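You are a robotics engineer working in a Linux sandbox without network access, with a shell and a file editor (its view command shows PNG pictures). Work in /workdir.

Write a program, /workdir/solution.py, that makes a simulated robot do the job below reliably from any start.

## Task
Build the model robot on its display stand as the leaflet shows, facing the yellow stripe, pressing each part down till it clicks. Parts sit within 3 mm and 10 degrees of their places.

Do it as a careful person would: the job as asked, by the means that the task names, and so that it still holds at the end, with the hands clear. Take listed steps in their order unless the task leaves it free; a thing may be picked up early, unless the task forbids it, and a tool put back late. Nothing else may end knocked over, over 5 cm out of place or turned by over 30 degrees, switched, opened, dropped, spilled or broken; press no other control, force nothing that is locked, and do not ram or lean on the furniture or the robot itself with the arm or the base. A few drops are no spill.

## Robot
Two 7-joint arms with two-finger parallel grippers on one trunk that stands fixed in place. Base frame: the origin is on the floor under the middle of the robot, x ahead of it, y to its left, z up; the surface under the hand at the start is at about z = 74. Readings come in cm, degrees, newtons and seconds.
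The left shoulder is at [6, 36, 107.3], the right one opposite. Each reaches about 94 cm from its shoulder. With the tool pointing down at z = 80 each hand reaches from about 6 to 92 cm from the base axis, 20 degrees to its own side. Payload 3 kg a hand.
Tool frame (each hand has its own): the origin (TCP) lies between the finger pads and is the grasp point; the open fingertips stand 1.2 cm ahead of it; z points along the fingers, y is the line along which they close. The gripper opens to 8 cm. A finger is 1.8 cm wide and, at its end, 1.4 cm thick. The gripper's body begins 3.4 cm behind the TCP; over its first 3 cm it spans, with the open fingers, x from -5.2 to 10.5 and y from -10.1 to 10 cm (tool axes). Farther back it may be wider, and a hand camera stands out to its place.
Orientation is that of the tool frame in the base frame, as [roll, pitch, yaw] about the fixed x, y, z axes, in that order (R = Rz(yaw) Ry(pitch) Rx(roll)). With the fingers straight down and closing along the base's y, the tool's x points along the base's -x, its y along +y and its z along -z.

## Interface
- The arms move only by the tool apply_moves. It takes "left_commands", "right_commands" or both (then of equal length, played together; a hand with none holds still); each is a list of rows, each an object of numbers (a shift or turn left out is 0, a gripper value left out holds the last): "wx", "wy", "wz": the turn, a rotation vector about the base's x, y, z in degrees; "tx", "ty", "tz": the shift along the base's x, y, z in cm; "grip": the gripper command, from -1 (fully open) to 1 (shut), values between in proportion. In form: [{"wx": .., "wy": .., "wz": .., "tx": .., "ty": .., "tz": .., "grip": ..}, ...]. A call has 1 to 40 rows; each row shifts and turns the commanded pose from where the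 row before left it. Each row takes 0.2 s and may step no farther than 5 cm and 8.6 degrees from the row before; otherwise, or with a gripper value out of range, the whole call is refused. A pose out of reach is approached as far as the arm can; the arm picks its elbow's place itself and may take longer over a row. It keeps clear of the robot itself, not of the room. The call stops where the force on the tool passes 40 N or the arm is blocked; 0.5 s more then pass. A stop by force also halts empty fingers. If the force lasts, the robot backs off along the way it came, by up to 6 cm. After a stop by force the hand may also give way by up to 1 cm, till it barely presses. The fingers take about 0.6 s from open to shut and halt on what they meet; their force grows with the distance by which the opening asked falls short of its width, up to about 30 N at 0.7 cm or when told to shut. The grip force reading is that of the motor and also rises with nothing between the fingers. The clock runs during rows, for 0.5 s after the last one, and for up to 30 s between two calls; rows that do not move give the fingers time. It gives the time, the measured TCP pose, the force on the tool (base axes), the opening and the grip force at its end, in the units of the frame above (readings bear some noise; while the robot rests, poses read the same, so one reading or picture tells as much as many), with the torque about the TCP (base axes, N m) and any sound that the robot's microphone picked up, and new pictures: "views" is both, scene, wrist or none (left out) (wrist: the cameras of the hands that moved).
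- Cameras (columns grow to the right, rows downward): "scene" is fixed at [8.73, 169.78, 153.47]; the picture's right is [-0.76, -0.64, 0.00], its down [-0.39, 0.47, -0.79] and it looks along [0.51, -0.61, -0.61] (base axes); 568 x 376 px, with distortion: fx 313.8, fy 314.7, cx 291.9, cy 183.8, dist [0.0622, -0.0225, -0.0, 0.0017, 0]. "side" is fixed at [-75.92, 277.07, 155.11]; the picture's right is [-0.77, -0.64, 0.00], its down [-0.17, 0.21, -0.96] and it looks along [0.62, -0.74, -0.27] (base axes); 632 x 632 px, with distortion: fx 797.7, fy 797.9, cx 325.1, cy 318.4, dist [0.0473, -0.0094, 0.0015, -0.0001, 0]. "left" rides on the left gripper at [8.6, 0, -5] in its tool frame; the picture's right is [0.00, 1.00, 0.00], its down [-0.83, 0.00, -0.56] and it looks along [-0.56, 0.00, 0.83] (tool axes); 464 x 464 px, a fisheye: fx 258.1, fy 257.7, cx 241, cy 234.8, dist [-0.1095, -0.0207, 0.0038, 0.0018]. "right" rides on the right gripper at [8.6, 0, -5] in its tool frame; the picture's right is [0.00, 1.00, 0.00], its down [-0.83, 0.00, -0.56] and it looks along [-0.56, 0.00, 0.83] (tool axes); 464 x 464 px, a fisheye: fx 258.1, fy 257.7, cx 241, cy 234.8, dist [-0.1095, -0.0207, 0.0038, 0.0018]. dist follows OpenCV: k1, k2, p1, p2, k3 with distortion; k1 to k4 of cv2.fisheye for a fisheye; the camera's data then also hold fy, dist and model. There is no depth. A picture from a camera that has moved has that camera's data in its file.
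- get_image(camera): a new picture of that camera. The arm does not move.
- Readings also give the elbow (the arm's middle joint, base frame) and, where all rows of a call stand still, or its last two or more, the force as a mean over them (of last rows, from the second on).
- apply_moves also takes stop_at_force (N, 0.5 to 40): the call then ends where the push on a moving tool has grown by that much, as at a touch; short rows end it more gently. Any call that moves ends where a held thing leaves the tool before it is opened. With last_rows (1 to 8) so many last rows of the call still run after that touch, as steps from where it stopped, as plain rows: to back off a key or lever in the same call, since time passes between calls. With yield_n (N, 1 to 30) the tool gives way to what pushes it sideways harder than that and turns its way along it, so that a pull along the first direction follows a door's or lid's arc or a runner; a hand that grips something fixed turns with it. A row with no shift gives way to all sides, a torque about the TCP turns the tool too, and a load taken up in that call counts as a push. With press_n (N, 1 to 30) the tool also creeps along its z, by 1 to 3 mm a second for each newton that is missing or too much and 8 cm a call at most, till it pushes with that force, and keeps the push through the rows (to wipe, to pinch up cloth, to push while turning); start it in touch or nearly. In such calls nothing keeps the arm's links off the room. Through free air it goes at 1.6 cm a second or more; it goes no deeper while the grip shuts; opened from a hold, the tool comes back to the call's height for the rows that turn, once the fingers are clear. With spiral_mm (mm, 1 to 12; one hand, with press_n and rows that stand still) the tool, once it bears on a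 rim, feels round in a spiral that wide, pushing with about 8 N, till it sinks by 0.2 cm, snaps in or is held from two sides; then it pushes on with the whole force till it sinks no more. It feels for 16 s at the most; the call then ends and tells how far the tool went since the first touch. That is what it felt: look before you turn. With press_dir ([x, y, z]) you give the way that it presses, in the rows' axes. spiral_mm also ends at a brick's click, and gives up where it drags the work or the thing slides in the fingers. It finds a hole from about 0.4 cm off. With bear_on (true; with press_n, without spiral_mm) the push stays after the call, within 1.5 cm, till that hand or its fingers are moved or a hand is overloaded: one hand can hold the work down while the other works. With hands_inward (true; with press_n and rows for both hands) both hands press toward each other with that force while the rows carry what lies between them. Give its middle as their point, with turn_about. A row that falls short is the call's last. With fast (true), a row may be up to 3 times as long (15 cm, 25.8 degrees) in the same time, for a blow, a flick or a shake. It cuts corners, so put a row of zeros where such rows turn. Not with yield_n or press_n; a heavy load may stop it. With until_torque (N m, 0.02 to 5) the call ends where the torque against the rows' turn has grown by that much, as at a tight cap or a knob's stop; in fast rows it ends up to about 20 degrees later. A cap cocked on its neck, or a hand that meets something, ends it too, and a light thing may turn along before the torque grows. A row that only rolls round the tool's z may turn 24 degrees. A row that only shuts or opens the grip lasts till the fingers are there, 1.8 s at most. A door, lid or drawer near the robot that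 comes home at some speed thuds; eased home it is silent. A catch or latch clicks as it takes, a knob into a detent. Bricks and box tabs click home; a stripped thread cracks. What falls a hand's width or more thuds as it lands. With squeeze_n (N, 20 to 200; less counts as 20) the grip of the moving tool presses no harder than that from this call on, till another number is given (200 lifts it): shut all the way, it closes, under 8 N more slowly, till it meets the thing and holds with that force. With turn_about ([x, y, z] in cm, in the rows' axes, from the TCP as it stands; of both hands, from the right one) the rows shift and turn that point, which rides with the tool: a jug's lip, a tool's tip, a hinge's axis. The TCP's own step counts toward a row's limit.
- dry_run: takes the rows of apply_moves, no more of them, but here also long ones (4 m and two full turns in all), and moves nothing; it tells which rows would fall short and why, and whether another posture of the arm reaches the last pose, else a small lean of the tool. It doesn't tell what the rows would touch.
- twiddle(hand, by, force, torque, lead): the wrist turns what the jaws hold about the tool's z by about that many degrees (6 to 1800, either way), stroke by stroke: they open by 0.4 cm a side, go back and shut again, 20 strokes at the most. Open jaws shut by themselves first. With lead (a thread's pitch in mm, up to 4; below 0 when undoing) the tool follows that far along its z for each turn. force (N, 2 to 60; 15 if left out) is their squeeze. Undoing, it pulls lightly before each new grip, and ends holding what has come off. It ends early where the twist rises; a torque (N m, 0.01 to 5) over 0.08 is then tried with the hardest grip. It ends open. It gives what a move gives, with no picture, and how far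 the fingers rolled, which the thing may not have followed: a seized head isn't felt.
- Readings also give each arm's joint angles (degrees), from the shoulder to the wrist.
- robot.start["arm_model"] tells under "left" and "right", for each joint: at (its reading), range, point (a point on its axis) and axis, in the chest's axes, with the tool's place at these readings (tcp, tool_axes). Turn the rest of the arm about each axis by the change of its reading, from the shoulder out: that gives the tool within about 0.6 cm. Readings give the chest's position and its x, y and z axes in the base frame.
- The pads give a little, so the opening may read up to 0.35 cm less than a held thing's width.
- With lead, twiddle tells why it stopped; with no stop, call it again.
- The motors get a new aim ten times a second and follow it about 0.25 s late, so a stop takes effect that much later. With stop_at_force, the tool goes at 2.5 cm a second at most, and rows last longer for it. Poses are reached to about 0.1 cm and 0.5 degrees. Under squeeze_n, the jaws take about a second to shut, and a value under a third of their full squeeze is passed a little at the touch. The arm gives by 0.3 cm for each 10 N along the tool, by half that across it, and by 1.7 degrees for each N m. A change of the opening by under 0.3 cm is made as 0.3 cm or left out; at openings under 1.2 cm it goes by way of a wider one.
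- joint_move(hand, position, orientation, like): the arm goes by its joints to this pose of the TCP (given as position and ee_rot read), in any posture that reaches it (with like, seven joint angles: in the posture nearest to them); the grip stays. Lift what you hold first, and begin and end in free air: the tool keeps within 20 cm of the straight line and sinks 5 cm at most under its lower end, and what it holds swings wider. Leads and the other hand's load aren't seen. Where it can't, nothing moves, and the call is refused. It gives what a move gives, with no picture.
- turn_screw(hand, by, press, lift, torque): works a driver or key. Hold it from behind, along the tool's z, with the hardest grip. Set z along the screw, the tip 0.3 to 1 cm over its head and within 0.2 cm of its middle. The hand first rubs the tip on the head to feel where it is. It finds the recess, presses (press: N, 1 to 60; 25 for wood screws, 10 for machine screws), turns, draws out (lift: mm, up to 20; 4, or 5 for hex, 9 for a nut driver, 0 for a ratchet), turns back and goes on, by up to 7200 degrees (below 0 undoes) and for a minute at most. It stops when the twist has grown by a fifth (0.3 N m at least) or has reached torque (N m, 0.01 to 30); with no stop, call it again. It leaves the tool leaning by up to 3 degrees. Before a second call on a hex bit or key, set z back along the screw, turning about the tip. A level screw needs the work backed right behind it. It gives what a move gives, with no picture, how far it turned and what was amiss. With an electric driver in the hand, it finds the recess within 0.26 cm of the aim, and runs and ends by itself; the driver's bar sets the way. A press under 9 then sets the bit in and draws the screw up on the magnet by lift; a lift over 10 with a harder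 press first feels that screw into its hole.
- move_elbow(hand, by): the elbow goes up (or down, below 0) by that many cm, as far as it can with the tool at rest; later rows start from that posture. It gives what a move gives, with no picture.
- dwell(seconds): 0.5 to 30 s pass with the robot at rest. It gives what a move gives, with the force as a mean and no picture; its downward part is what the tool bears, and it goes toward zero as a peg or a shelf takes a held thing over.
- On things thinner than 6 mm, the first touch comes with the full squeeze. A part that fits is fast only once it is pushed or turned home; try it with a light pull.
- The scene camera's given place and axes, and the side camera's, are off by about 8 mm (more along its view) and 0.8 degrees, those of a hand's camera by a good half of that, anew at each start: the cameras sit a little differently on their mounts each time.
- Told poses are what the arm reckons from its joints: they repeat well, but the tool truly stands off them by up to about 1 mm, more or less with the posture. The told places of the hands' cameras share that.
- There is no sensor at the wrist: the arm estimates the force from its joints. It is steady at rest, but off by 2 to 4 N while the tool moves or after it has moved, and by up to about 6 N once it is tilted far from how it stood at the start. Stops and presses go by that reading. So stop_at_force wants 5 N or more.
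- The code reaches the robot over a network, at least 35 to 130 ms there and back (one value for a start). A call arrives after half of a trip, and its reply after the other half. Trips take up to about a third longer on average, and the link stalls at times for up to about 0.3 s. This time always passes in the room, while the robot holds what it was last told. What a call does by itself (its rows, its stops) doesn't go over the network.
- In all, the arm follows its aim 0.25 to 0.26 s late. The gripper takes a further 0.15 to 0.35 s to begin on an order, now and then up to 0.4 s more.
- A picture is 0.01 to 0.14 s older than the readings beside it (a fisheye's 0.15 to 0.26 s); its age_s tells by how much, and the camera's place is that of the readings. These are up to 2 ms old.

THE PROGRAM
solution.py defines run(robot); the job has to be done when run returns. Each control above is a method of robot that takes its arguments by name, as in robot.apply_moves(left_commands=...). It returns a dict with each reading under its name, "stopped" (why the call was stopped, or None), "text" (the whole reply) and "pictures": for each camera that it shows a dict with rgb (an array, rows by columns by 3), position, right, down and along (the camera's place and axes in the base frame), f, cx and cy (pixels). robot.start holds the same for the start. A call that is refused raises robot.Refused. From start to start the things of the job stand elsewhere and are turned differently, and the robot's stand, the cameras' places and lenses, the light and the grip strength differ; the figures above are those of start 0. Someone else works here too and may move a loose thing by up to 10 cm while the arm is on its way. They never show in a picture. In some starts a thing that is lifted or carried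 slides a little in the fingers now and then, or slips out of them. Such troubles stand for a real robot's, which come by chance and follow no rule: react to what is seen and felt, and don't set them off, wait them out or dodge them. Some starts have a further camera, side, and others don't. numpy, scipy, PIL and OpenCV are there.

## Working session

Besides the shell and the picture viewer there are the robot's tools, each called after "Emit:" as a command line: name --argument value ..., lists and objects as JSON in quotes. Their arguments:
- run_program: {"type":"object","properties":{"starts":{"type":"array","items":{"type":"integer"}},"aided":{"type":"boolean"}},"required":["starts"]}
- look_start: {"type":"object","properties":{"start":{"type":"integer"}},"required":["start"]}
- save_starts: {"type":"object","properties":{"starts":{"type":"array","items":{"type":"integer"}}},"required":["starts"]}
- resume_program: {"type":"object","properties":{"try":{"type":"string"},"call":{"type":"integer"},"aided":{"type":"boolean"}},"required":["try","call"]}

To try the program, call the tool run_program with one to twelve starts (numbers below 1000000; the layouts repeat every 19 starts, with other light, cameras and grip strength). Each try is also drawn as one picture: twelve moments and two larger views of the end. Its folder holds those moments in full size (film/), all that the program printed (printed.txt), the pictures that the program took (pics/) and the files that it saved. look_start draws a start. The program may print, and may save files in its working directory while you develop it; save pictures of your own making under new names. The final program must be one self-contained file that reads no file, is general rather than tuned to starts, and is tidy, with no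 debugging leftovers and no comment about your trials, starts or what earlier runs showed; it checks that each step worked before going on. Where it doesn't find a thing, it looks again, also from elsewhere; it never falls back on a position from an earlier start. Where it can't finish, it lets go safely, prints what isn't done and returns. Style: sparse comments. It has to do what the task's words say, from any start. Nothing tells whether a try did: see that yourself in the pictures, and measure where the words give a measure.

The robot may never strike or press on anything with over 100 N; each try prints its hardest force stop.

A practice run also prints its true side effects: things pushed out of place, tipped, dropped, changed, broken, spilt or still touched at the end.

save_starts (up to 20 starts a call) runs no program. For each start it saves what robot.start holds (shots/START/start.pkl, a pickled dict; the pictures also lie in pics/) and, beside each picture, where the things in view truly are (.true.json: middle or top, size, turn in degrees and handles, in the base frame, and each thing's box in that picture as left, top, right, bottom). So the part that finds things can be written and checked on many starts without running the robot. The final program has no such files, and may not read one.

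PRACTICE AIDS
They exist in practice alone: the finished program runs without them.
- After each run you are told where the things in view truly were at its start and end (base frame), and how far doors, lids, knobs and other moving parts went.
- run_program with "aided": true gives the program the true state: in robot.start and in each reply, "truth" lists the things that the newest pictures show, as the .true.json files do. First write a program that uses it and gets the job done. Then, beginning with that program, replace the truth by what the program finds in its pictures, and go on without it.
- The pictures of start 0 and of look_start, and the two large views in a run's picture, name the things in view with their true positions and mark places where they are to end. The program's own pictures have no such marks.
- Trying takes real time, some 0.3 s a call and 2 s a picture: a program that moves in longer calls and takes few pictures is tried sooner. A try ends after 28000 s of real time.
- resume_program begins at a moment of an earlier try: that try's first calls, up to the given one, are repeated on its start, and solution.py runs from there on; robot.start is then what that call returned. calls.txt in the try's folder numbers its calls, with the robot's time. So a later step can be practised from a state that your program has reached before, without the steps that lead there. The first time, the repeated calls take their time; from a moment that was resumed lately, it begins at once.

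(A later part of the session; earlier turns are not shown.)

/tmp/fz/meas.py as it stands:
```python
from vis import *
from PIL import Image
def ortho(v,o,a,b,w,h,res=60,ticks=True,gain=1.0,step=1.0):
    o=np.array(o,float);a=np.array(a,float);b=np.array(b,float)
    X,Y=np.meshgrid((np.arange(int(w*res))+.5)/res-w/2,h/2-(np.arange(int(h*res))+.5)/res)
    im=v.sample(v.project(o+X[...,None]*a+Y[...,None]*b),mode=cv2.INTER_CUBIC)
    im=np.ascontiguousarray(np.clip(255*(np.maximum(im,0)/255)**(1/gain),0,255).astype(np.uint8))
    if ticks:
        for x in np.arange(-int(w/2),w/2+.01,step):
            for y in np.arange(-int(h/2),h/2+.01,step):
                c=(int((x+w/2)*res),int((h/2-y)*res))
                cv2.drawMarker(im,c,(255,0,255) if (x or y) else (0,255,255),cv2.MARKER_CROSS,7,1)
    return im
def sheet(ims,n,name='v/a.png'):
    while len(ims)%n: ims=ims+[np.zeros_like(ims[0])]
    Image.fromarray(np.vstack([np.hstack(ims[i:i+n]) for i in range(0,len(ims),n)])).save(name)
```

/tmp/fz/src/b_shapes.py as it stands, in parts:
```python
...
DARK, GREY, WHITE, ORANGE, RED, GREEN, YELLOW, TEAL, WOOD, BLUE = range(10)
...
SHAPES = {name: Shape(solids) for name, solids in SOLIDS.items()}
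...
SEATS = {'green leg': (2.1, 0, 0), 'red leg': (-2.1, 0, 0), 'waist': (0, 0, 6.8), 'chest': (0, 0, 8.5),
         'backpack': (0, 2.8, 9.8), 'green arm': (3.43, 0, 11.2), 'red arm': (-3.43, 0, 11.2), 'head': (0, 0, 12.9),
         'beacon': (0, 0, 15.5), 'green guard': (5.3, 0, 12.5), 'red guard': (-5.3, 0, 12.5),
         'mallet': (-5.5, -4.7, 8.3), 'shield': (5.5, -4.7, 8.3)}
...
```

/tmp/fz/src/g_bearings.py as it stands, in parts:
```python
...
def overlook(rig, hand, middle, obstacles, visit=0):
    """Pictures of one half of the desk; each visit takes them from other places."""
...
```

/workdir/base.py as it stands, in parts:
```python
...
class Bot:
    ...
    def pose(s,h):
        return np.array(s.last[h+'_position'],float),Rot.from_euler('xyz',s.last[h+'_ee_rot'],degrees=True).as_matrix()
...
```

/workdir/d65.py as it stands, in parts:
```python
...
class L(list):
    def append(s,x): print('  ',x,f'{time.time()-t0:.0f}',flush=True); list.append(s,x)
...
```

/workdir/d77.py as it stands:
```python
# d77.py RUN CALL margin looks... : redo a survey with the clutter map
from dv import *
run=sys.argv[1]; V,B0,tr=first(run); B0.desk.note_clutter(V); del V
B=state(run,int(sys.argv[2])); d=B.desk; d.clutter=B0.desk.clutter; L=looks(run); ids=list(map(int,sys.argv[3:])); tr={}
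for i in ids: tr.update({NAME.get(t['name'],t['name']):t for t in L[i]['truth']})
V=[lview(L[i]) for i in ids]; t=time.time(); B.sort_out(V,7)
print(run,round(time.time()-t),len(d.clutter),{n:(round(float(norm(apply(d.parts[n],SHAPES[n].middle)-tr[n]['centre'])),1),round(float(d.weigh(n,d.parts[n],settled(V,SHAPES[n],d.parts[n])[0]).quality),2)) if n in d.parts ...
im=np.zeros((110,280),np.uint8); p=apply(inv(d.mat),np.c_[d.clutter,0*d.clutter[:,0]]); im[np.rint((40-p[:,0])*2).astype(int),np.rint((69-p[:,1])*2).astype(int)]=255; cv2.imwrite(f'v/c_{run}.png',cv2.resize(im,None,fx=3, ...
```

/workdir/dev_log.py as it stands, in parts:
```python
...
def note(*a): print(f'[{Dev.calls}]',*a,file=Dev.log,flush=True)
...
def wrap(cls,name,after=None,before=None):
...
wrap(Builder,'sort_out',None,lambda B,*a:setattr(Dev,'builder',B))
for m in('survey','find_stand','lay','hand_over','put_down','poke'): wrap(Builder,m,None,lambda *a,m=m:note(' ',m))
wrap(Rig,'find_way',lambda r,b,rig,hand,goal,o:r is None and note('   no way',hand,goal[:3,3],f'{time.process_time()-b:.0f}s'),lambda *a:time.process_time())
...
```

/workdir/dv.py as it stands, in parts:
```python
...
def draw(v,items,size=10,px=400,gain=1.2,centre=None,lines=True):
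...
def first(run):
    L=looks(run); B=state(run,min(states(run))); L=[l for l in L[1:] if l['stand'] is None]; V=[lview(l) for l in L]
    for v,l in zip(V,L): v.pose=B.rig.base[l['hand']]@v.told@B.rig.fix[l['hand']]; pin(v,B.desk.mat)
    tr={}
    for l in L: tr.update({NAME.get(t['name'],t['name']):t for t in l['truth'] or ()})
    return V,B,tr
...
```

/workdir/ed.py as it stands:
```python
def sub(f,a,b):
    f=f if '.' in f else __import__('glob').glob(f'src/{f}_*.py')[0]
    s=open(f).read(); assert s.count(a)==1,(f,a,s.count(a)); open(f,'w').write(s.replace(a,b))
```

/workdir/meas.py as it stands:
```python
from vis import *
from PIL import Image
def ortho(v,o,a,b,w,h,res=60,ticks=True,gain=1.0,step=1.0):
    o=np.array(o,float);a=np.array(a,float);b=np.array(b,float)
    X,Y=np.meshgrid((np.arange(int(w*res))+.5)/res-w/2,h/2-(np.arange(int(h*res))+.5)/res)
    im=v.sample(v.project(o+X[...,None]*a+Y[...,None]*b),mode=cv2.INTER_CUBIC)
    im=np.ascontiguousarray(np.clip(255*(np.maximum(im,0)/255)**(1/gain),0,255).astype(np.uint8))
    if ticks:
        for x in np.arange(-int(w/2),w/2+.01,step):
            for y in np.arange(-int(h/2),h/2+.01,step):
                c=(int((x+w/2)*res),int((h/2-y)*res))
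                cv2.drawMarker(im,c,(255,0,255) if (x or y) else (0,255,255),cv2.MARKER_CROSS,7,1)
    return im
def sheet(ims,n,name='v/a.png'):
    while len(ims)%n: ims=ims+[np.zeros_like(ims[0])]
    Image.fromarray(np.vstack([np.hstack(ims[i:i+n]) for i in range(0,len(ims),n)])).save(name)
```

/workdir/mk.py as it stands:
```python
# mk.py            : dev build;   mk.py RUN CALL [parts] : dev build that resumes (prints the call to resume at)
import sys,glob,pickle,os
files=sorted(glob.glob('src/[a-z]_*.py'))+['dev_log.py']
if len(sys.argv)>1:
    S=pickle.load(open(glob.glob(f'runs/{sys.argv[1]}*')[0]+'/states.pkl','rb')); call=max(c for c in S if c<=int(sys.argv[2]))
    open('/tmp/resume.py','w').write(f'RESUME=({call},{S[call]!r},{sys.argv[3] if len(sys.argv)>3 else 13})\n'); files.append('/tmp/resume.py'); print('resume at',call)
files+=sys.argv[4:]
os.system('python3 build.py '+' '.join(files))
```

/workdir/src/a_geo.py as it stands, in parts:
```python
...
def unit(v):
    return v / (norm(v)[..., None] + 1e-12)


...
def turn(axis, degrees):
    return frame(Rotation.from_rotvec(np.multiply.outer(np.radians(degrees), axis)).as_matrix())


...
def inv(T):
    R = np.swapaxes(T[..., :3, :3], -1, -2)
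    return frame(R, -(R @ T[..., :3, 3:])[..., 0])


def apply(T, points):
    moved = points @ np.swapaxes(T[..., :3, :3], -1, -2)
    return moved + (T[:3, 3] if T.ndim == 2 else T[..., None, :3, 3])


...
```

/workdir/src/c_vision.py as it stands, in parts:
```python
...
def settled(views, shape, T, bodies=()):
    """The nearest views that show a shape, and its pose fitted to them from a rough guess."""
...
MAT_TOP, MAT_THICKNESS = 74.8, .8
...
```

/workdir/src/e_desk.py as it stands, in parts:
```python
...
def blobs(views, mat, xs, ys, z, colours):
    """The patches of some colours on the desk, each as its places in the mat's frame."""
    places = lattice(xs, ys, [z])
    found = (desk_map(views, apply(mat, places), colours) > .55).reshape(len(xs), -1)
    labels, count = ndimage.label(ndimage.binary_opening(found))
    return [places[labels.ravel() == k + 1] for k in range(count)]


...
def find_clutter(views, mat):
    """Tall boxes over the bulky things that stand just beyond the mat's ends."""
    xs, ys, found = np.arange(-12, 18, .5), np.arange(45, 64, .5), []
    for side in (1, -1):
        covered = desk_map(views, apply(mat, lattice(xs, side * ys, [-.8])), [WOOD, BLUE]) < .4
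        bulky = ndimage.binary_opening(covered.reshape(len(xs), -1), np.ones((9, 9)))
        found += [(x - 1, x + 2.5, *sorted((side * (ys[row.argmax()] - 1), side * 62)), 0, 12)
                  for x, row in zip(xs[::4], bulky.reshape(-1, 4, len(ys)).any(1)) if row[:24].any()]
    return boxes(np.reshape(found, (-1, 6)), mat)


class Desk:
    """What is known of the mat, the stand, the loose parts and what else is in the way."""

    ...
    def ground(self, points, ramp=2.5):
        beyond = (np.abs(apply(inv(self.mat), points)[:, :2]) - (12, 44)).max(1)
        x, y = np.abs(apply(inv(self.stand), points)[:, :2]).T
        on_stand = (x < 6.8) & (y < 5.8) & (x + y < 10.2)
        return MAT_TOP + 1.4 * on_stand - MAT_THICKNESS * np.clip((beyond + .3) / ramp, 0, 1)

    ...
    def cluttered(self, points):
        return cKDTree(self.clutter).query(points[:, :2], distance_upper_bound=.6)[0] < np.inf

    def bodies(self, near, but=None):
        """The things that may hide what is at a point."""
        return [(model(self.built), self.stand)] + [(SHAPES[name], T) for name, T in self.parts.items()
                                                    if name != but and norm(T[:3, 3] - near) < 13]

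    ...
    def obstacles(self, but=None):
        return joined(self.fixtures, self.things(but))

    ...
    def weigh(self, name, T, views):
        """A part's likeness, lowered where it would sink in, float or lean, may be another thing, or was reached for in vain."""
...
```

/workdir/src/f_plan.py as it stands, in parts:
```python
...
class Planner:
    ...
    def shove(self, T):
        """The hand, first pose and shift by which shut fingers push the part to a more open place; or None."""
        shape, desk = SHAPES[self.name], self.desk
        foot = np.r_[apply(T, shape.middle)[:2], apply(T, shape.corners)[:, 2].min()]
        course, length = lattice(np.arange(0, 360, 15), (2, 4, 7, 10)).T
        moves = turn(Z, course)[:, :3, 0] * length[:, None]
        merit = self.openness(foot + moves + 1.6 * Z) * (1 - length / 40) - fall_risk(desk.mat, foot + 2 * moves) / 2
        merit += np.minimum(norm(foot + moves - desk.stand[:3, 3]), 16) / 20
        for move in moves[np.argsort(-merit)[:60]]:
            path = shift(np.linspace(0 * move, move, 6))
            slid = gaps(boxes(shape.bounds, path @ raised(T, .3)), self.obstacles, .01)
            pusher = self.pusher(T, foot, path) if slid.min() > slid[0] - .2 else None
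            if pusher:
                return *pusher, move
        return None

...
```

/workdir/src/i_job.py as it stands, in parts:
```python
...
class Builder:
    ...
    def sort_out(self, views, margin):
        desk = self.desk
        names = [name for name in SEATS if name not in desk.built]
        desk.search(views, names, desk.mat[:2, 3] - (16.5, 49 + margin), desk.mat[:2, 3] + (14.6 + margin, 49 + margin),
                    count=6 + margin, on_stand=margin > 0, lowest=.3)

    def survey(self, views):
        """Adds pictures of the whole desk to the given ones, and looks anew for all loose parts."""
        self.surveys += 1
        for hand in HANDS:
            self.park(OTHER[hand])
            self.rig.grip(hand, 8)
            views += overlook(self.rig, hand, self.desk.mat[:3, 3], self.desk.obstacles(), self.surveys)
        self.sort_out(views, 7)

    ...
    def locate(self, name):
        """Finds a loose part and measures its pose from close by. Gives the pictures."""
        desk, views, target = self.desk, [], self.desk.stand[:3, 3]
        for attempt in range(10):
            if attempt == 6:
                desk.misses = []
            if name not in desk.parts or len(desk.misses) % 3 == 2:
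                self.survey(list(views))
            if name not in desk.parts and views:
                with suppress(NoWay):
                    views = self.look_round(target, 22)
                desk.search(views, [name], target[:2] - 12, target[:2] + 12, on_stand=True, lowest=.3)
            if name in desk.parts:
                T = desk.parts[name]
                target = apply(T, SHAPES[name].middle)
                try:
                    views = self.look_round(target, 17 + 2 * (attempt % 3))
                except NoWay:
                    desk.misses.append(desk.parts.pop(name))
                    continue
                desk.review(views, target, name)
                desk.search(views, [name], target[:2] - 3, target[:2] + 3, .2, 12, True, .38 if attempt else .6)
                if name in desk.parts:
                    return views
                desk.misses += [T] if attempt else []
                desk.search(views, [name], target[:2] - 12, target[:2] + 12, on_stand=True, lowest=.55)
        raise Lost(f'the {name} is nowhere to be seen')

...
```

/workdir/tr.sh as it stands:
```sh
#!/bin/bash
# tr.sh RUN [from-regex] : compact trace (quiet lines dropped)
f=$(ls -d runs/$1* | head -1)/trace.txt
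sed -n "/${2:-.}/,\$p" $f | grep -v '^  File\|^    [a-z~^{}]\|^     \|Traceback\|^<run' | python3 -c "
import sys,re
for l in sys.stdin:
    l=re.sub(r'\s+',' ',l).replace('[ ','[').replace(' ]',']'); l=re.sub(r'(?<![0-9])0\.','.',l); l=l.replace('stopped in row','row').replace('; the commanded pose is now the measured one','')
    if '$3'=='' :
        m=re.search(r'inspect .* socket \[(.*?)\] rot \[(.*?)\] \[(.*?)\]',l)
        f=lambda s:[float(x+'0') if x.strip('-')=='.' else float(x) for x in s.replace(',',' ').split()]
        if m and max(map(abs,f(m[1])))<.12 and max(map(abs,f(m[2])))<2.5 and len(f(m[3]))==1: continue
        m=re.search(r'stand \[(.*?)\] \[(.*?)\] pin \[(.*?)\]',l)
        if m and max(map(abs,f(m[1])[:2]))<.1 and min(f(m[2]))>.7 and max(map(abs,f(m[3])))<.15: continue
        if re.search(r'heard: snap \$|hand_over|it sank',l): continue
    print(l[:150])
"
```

View /workdir/v/c_029_start128.png

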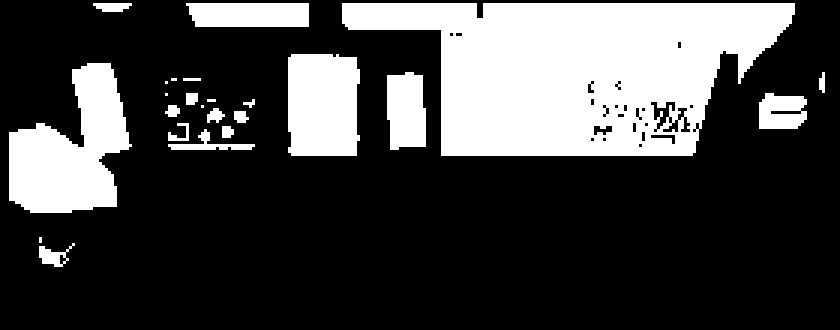

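```bash
cd /workdir && export OMP_NUM_THREADS=1 && python3 - <<'EOF'
from ed import sub
sub('e','''    """Tall boxes over the bulky things that stand just beyond the mat's ends."""
''','''    """Tall boxes over the bulky things that stand just beyond the mat's ends, low ones over broad things behind it."""
''')
sub('e','''if row[:24].any()]
''','''if row[:24].any()]
    for places in blobs(views, mat, np.arange(12.5, 26, .3), np.arange(-56, 56, .3), 0., [DARK, GREY, WHITE]):
        (x, right, _), (back, left, _) = np.percentile(places, (2, 98), 0)
        if 8 < left - right < 30 and back > 24:
            found.append((max(x - .4, 13.6), 26, right - .5, left + .5, -.8, 1.3))
''')
sub('f','''        moves = turn(Z, course)[:, :3, 0] * length[:, None]
''','''        moves = turn(Z, course)[:, :3, 0] * length[:, None]
        level = desk.ground(foot + moves) > min(desk.ground(foot[None])[0], MAT_TOP) - .1
        moves = moves[level & ~desk.cluttered(foot + moves + shape.radius * unit(moves))]
''')
s=open('d77.py').read()
s+='''
T=d.parts.get('shield'); m=apply(T,SHAPES['shield'].middle); print(apply(inv(d.mat),m),T[:3,2],d.cluttered(apply(T,SHAPES['shield'].corners)).mean())
sheet([draw(v,[(SHAPES['shield'],T)],16,330) for v in settled(V,SHAPES['shield'],T)[0]][:4],4)
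'''
open('/tmp/d77b.py','w').write(s)
EOF
cat > /tmp/t.py <<'EOF'
from dv import *
for run in ['029_start%d'%k for k in range(126,138)]+['027_start114','023_start95']:
    V,B,tr=first(run); S=find_clutter(V,B.desk.mat); c=apply(inv(B.desk.mat),S.pose[:,:3,3])
    print(run,[(np.r_[p-h,p+h][[0,1,4]].round(1).tolist()) for p,h in zip(c,S.half) if h[2]<2],flush=True)
EOF
(python3 - 029_start128 49 15 16 17 18 19 20 21 22 < /tmp/d77b.py > /tmp/a.txt 2>&1 & python3 - < /tmp/t.py > /tmp/b.txt 2>&1; wait); tail -1 /tmp/a.txt; cat /tmp/b.txt
```

```text
[-12.66  15.62   0.89] [ 0.12 -0.93  0.35] 0.0
029_start126 [[13.6, 8.9, 21.3]]
029_start127 [[13.6, 8.9, 21.3]]
029_start128 [[13.6, 8.9, 21.0]]
029_start129 [[13.6, 8.9, 21.3]]
029_start130 [[13.6, 8.9, 21.3]]
029_start131 [[13.6, 8.9, 21.0]]
029_start132 [[13.6, 8.9, 21.3]]
029_start133 [[13.6, 8.9, 21.0]]
029_start134 [[13.6, 8.9, 21.3]]
029_start135 [[13.6, 8.9, 21.3]]
029_start136 [[13.6, 8.9, 21.3]]
029_start137 [[13.6, 8.9, 21.0], [13.6, 47.0, 56.1]]
027_start114 [[13.6, 8.9, 21.3]]
023_start95 [[13.6, 8.9, 21.3]]
```

View /workdir/v/a.png

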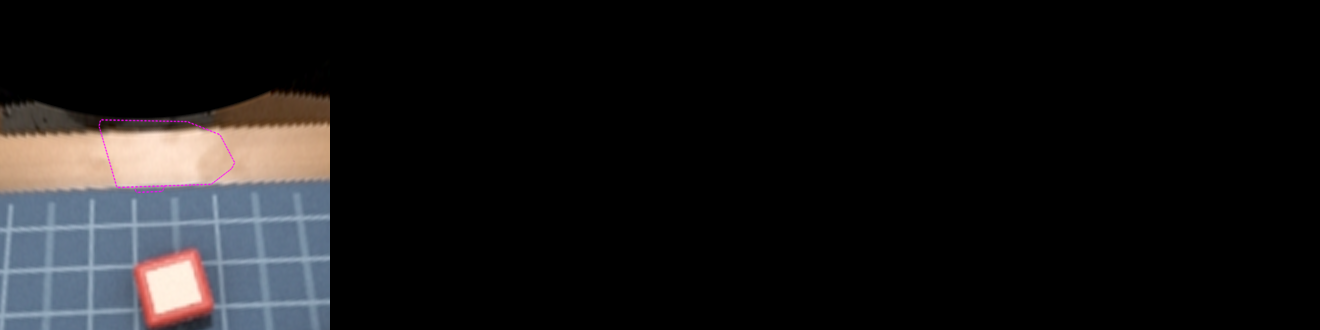

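```bash
cd /workdir && export OMP_NUM_THREADS=1 && sed -n '/^def settled/,/^$/p' src/c_vision.py && python3 - <<'EOF'
from ed import sub
sub('i','names = [name for name in SEATS if name not in desk.built]\n        desk.search','names = [name for name in SEATS if name not in (*desk.built, *desk.parts)]\n        desk.search')
sub('i','''    def survey(self, views):
        """Adds pictures of the whole desk to the given ones, and looks anew for all loose parts."""
        self.surveys += 1
''','''    def survey(self, sought, views):
        """Adds pictures of the whole desk to the given ones, and looks anew for a part and for all that are in doubt."""
        desk = self.desk
        self.surveys += 1
''')
sub('i','''            views += overlook(self.rig, hand, self.desk.mat[:3, 3], self.desk.obstacles(), self.surveys)
''','''            views = views + overlook(self.rig, hand, desk.mat[:3, 3], desk.obstacles(), self.surveys)
        for name, T in list(desk.parts.items()):
            seeing = settled(views, SHAPES[name], T, desk.bodies(T[:3, 3], name))[0]
            if name == sought or self.surveys % 3 == 0 or not seeing or desk.weigh(name, T, seeing).quality < .45:
                del desk.parts[name]
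''')
sub('i','self.survey(list(views))','self.survey(name, views)')
s=open('dev_log.py').read()
s=s.replace("for m in('survey','find_stand',","wrap(Builder,'shove',lambda r,b,B,name,plan:note('  shove',r,plan and (plan[0],plan[1][:3,3],plan[1][:3,2],plan[2])))\nfor m in('survey','find_stand',"); open('dev_log.py','w').write(s)
EOF
python3 mk.py 029_start127 565 1
```

```text
def settled(views, shape, T, bodies=()):
    """The nearest views that show a shape, and its pose fitted to them from a rough guess."""
    middle = apply(T, shape.middle)
    seeing = [view for view in views if view.clear(middle[None], bodies)[0] and angle(view.eye - middle, Z) < 60]
    seeing = sorted(seeing, key=lambda view: norm(view.eye - middle))[:3]
    if seeing:
        coarse = 200 / norm(seeing[0].eye - middle)
        T = fit(seeing, shape, T, (coarse * .8, coarse * .6, coarse * .4, 3, 2, 1.5), bodies, (1, 1, .3, 12, 12, 20))
    return seeing, T

2575 lines
resume at 561
```

Emit:
resume_program --try "029_start127" --call 561 --aided true

```text
start 127: the program ran to its end; ended at 2437 s after 288 calls; force stops 0; side effects: none; picture: runs/031_start127/film.png
truly, at the start (base frame, cm): red trimmed leg middle [62.5, -3.9, 76.4], turned 28.0 degrees; green trimmed leg middle [77.1, -33.3, 76.3], turned 42.0 degrees; robot waist middle [72.4, 23.7, 76.0], turned 23.0 degrees; robot chest middle [74.7, 15.1, 77.3], turned -86.0 degrees; robot backpack middle [61.9, 28.5, 75.8], turned 44.0 degrees; red trimmed arm middle [72.7, 2.7, 76.7], turned -114.0 degrees; red shoulder guard middle [62.8, 7.5, 75.6], turned 151.0 degrees; green trimmed arm middle [70.7, -24.2, 76.2], turned 130.0 degrees; green shoulder guard middle [62.0, -49.4, 75.6], turned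 91.0 degrees; robot head middle [77.2, -44.2, 76.4], turned -115.0 degrees; yellow beacon middle [78.3, -25.1, 75.5], turned -38.0 degrees; robot shield middle [67.8, -52.4, 75.9], turned 36.0 degrees; robot mallet middle [62.4, -34.2, 75.6], turned 7.0 degrees; calculator clear button middle [84.1, 9.1, 75.6], slid to -0.0 (shut 0.0, open 0.2); calculator zero button middle [84.1, 6.4, 75.6], slid to -0.0 (shut 0.0, open 0.2); calculator equals button middle [84.1, 3.7, 75.6], slid to -0.0 (shut 0.0, open 0.2)
truly, at the end (base frame, cm): red trimmed leg middle [71.5, -7.7, 80.0], turned -90.0 degrees; green trimmed leg middle [71.5, -12.3, 80.0], turned -90.0 degrees; robot waist middle [72.0, -10.0, 84.2], turned -90.0 degrees; robot chest middle [72.9, -10.0, 87.3], turned -90.0 degrees; robot backpack middle [75.0, -10.0, 88.3], turned -90.0 degrees; red trimmed arm middle [69.9, -5.3, 86.1], turned -90.0 degrees; red shoulder guard middle [62.8, 7.5, 75.6], turned 151.0 degrees; green trimmed arm middle [70.0, -14.7, 86.1], turned -90.0 degrees; green shoulder guard middle [62.0, -49.4, 75.6], turned 91.0 degrees; robot head middle [72.1, -10.0, 90.7], turned -90.0 degrees; yellow beacon middle [78.8, -18.8, 75.6], turned -139.0 degrees; robot shield middle [67.8, -52.4, 75.9], turned 36.0 degrees; robot mallet middle [62.4, -34.2, 75.6], turned 7.0 degrees; robot leaflet middle [92.9, -33.0, 87.3], turned -90.0 degrees; display stand middle [72.1, -10.0, 75.8], turned -90.0 degrees; shop receipt middle [90.0, -8.5, 74.1], its own corners [[83.8, -5.9, 74.0], [84.2, -11.9, 74.0], [96.2, -11.1, 74.0], [95.8, -5.1, 74.1]], 100% lying open
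truly, parts that move: calculator clear button slides from 0 (shut) to 2 (open) mm: -0 at the start, -0 to -0 on the way, -0 at the end; calculator zero button slides from 0 (shut) to 2 (open) mm: -0 at the start, -0 to -0 on the way, -0 at the end; calculator equals button slides from 0 (shut) to 2 (open) mm: -0 at the start, -0 to -0 on the way, -0 at the end; spares drawer slides from 0 (shut) to 95 (open) mm: 0 at the start, 0 to 0 on the way, 0 at the end; washers drawer slides from 0 (shut) to 95 (open) mm: 0 at the start, 0 to 0 on the way, 0 at the end; cells drawer slides from 0 (shut) to 95 (open) mm: -0 at the start, -0 to -0 on the way, -0 at the end; calculator plus button slides from 0 (shut) to 2 (open) mm: -0 at the start, -0 to -0 on the way, -0 at the end; wind-up radio crank turns from 0 (shut) to 360 (open) degrees: -0 at the start, -0 to -0 on the way, -0 at the end
FAILED Lost('the beacon could not be fitted (operands could not be broadcast together with shapes (60,) (96,) )')
built 8 calls 849 pictures 82 cpu 1555 min 42 MB 265
```

```bash
cd /workdir && ./tr.sh 031_start127 . | cut -c1-170
```

```text
[561] BEACON t 904 cpu 1 
[568] elbow right 15 -> 15 tool [.01 .] 1s 
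[569] search [0, 1] beacon missing ['beacon'] best 0 off {} 1s 
[569] search [0, 1] beacon missing [] best .96 off {'beacon': .1} 1s 
[576] search [2, 3] beacon missing [] best 1.02 off {'beacon': .1} 1s 
[576] ERROR File "solution.py", line 2376, in advance 
ValueError: operands could not be broadcast together with shapes (60,) (96,) 
 
[583] search [4, 5] beacon missing [] best 1.03 off {'beacon': .1} 1s 
[583] ERROR File "solution.py", line 2376, in advance 
ValueError: operands could not be broadcast together with shapes (60,) (96,) 
 
[590] search [6, 7] beacon missing [] best 1.03 off {'beacon': .1} 1s 
[590] ERROR File "solution.py", line 2376, in advance 
ValueError: operands could not be broadcast together with shapes (60,) (96,) 
 
[597] search [8, 9] beacon missing [] best 1.02 off {'beacon': .1} 1s 
[597] ERROR File "solution.py", line 2376, in advance 
ValueError: operands could not be broadcast together with shapes (60,) (96,) 
 
[604] search [10, 11] beacon missing [] best 1.05 off {'beacon': .1} 1s 
[604] ERROR File "solution.py", line 2376, in advance 
ValueError: operands could not be broadcast together with shapes (60,) (96,) 
 
[611] search [12, 13] beacon missing [] best 1.04 off {'beacon': .1} 1s 
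[611] ERROR File "solution.py", line 2376, in advance 
ValueError: operands could not be broadcast together with shapes (60,) (96,) 
 
[618] search [14, 15] beacon missing [] best 1.04 off {'beacon': .1} 1s 
[618] ERROR File "solution.py", line 2376, in advance 
ValueError: operands could not be broadcast together with shapes (60,) (96,) 
 
[625] search [16, 17] beacon missing [] best 1.04 off {'beacon': .1} 1s 
[625] ERROR File "solution.py", line 2376, in advance 
ValueError: operands could not be broadcast together with shapes (60,) (96,) 
 
[632] search [18, 19] beacon missing [] best 1.04 off {'beacon': .1} 1s 
[632] ERROR File "solution.py", line 2376, in advance 
ValueError: operands could not be broadcast together with shapes (60,) (96,) 
 
[639] search [20, 21] beacon missing [] best 1.03 off {'beacon': .1} 1s 
[639] ERROR File "solution.py", line 2376, in advance 
ValueError: operands could not be broadcast together with shapes (60,) (96,) 
 
[646] search [22, 23] beacon missing [] best 1.05 off {'beacon': .1} 1s 
[646] ERROR File "solution.py", line 2376, in advance 
ValueError: operands could not be broadcast together with shapes (60,) (96,) 
 
[653] search [24, 25] beacon missing [] best 1.05 off {'beacon': .1} 1s 
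[653] ERROR File "solution.py", line 2376, in advance 
ValueError: operands could not be broadcast together with shapes (60,) (96,) 
 
[660] search [26, 27] beacon missing [] best 1.02 off {'beacon': .1} 1s 
[660] ERROR File "solution.py", line 2376, in advance 
ValueError: operands could not be broadcast together with shapes (60,) (96,) 
 
[667] search [28, 29] beacon missing [] best 1.07 off {'beacon': .1} 1s 
[667] ERROR File "solution.py", line 2376, in advance 
ValueError: operands could not be broadcast together with shapes (60,) (96,) 
 
[674] search [30, 31] beacon missing [] best 1.03 off {'beacon': .1} 1s 
[674] ERROR File "solution.py", line 2376, in advance 
ValueError: operands could not be broadcast together with shapes (60,) (96,) 
 
[681] search [32, 33] beacon missing [] best 1.03 off {'beacon': .1} 1s 
[681] ERROR File "solution.py", line 2376, in advance 
ValueError: operands could not be broadcast together with shapes (60,) (96,) 
 
[688] search [34, 35] beacon missing [] best 1.06 off {'beacon': .1} 1s 
[688] ERROR File "solution.py", line 2376, in advance 
ValueError: operands could not be broadcast together with shapes (60,) (96,) 
 
[695] search [36, 37] beacon missing [] best 1.06 off {'beacon': .1} 1s 
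[695] ERROR File "solution.py", line 2376, in advance 
ValueError: operands could not be broadcast together with shapes (60,) (96,) 
 
[702] search [38, 39] beacon missing [] best 1.05 off {'beacon': .1} 1s 
[702] ERROR File "solution.py", line 2376, in advance 
ValueError: operands could not be broadcast together with shapes (60,) (96,) 
 
[709] search [40, 41] beacon missing [] best 1.03 off {'beacon': .1} 1s 
[709] ERROR File "solution.py", line 2376, in advance 
ValueError: operands could not be broadcast together with shapes (60,) (96,) 
 
[716] search [42, 43] beacon missing [] best 1.02 off {'beacon': .1} 1s 
[716] ERROR File "solution.py", line 2376, in advance 
ValueError: operands could not be broadcast together with shapes (60,) (96,) 
 
[723] search [44, 45] beacon missing [] best 1.05 off {'beacon': .1} 1s 
[723] ERROR File "solution.py", line 2376, in advance 
ValueError: operands could not be broadcast together with shapes (60,) (96,) 
 
[730] search [46, 47] beacon missing [] best 1.06 off {'beacon': .1} 1s 
[730] ERROR File "solution.py", line 2376, in advance 
ValueError: operands could not be broadcast together with shapes (60,) (96,) 
 
[737] search [48, 49] beacon missing [] best 1.05 off {'beacon': .1} 1s 
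[737] ERROR File "solution.py", line 2376, in advance 
ValueError: operands could not be broadcast together with shapes (60,) (96,) 
 
[744] search [50, 51] beacon missing [] best 1.04 off {'beacon': .1} 1s 
[744] ERROR File "solution.py", line 2376, in advance 
ValueError: operands could not be broadcast together with shapes (60,) (96,) 
 
[751] search [52, 53] beacon missing [] best 1.04 off {'beacon': .1} 1s 
[751] ERROR File "solution.py", line 2376, in advance 
ValueError: operands could not be broadcast together with shapes (60,) (96,) 
 
[758] search [54, 55] beacon missing [] best 1.03 off {'beacon': .1} 1s 
[758] ERROR File "solution.py", line 2376, in advance 
ValueError: operands could not be broadcast together with shapes (60,) (96,) 
 
[765] search [56, 57] beacon missing [] best 1.03 off {'beacon': .1} 1s 
[765] ERROR File "solution.py", line 2376, in advance 
ValueError: operands could not be broadcast together with shapes (60,) (96,) 
 
[772] search [58, 59] beacon missing [] best 1.06 off {'beacon': .1} 1s 
[772] ERROR File "solution.py", line 2376, in advance 
ValueError: operands could not be broadcast together with shapes (60,) (96,) 
 
[779] search [60, 61] beacon missing [] best 1.05 off {'beacon': .1} 1s 
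[779] ERROR File "solution.py", line 2376, in advance 
ValueError: operands could not be broadcast together with shapes (60,) (96,) 
 
[786] search [62, 63] beacon missing [] best 1.04 off {'beacon': .1} 1s 
[786] ERROR File "solution.py", line 2376, in advance 
ValueError: operands could not be broadcast together with shapes (60,) (96,) 
 
[793] search [64, 65] beacon missing [] best 1.06 off {'beacon': .1} 1s 
[793] ERROR File "solution.py", line 2376, in advance 
ValueError: operands could not be broadcast together with shapes (60,) (96,) 
 
[800] search [66, 67] beacon missing [] best 1.02 off {'beacon': .1} 1s 
[800] ERROR File "solution.py", line 2376, in advance 
ValueError: operands could not be broadcast together with shapes (60,) (96,) 
 
[807] search [68, 69] beacon missing [] best 1.04 off {'beacon': .1} 1s 
[807] ERROR File "solution.py", line 2376, in advance 
ValueError: operands could not be broadcast together with shapes (60,) (96,) 
 
[814] search [70, 71] beacon missing [] best 1.05 off {'beacon': .1} 1s 
[814] ERROR File "solution.py", line 2376, in advance 
ValueError: operands could not be broadcast together with shapes (60,) (96,) 
 
[821] search [72, 73] beacon missing [] best 1.04 off {'beacon': .1} 1s 
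[821] ERROR File "solution.py", line 2376, in advance 
ValueError: operands could not be broadcast together with shapes (60,) (96,) 
 
[828] search [74, 75] beacon missing [] best 1.03 off {'beacon': .1} 1s 
[828] ERROR File "solution.py", line 2376, in advance 
ValueError: operands could not be broadcast together with shapes (60,) (96,) 
 
[835] search [76, 77] beacon missing [] best 1.03 off {'beacon': .1} 1s 
[835] ERROR File "solution.py", line 2376, in advance 
ValueError: operands could not be broadcast together with shapes (60,) (96,) 
 
[842] search [78, 79] beacon missing [] best 1.05 off {'beacon': .1} 1s 
[842] ERROR File "solution.py", line 2376, in advance 
ValueError: operands could not be broadcast together with shapes (60,) (96,) 
 
[849] search [80, 81] beacon missing [] best 1.04 off {'beacon': .1} 1s 
[849] TROUBLE the beacon could not be fitted (operands could not be broadcast together with shapes (60,) (96,) ) [.26, .08, 1.04] 
 
```

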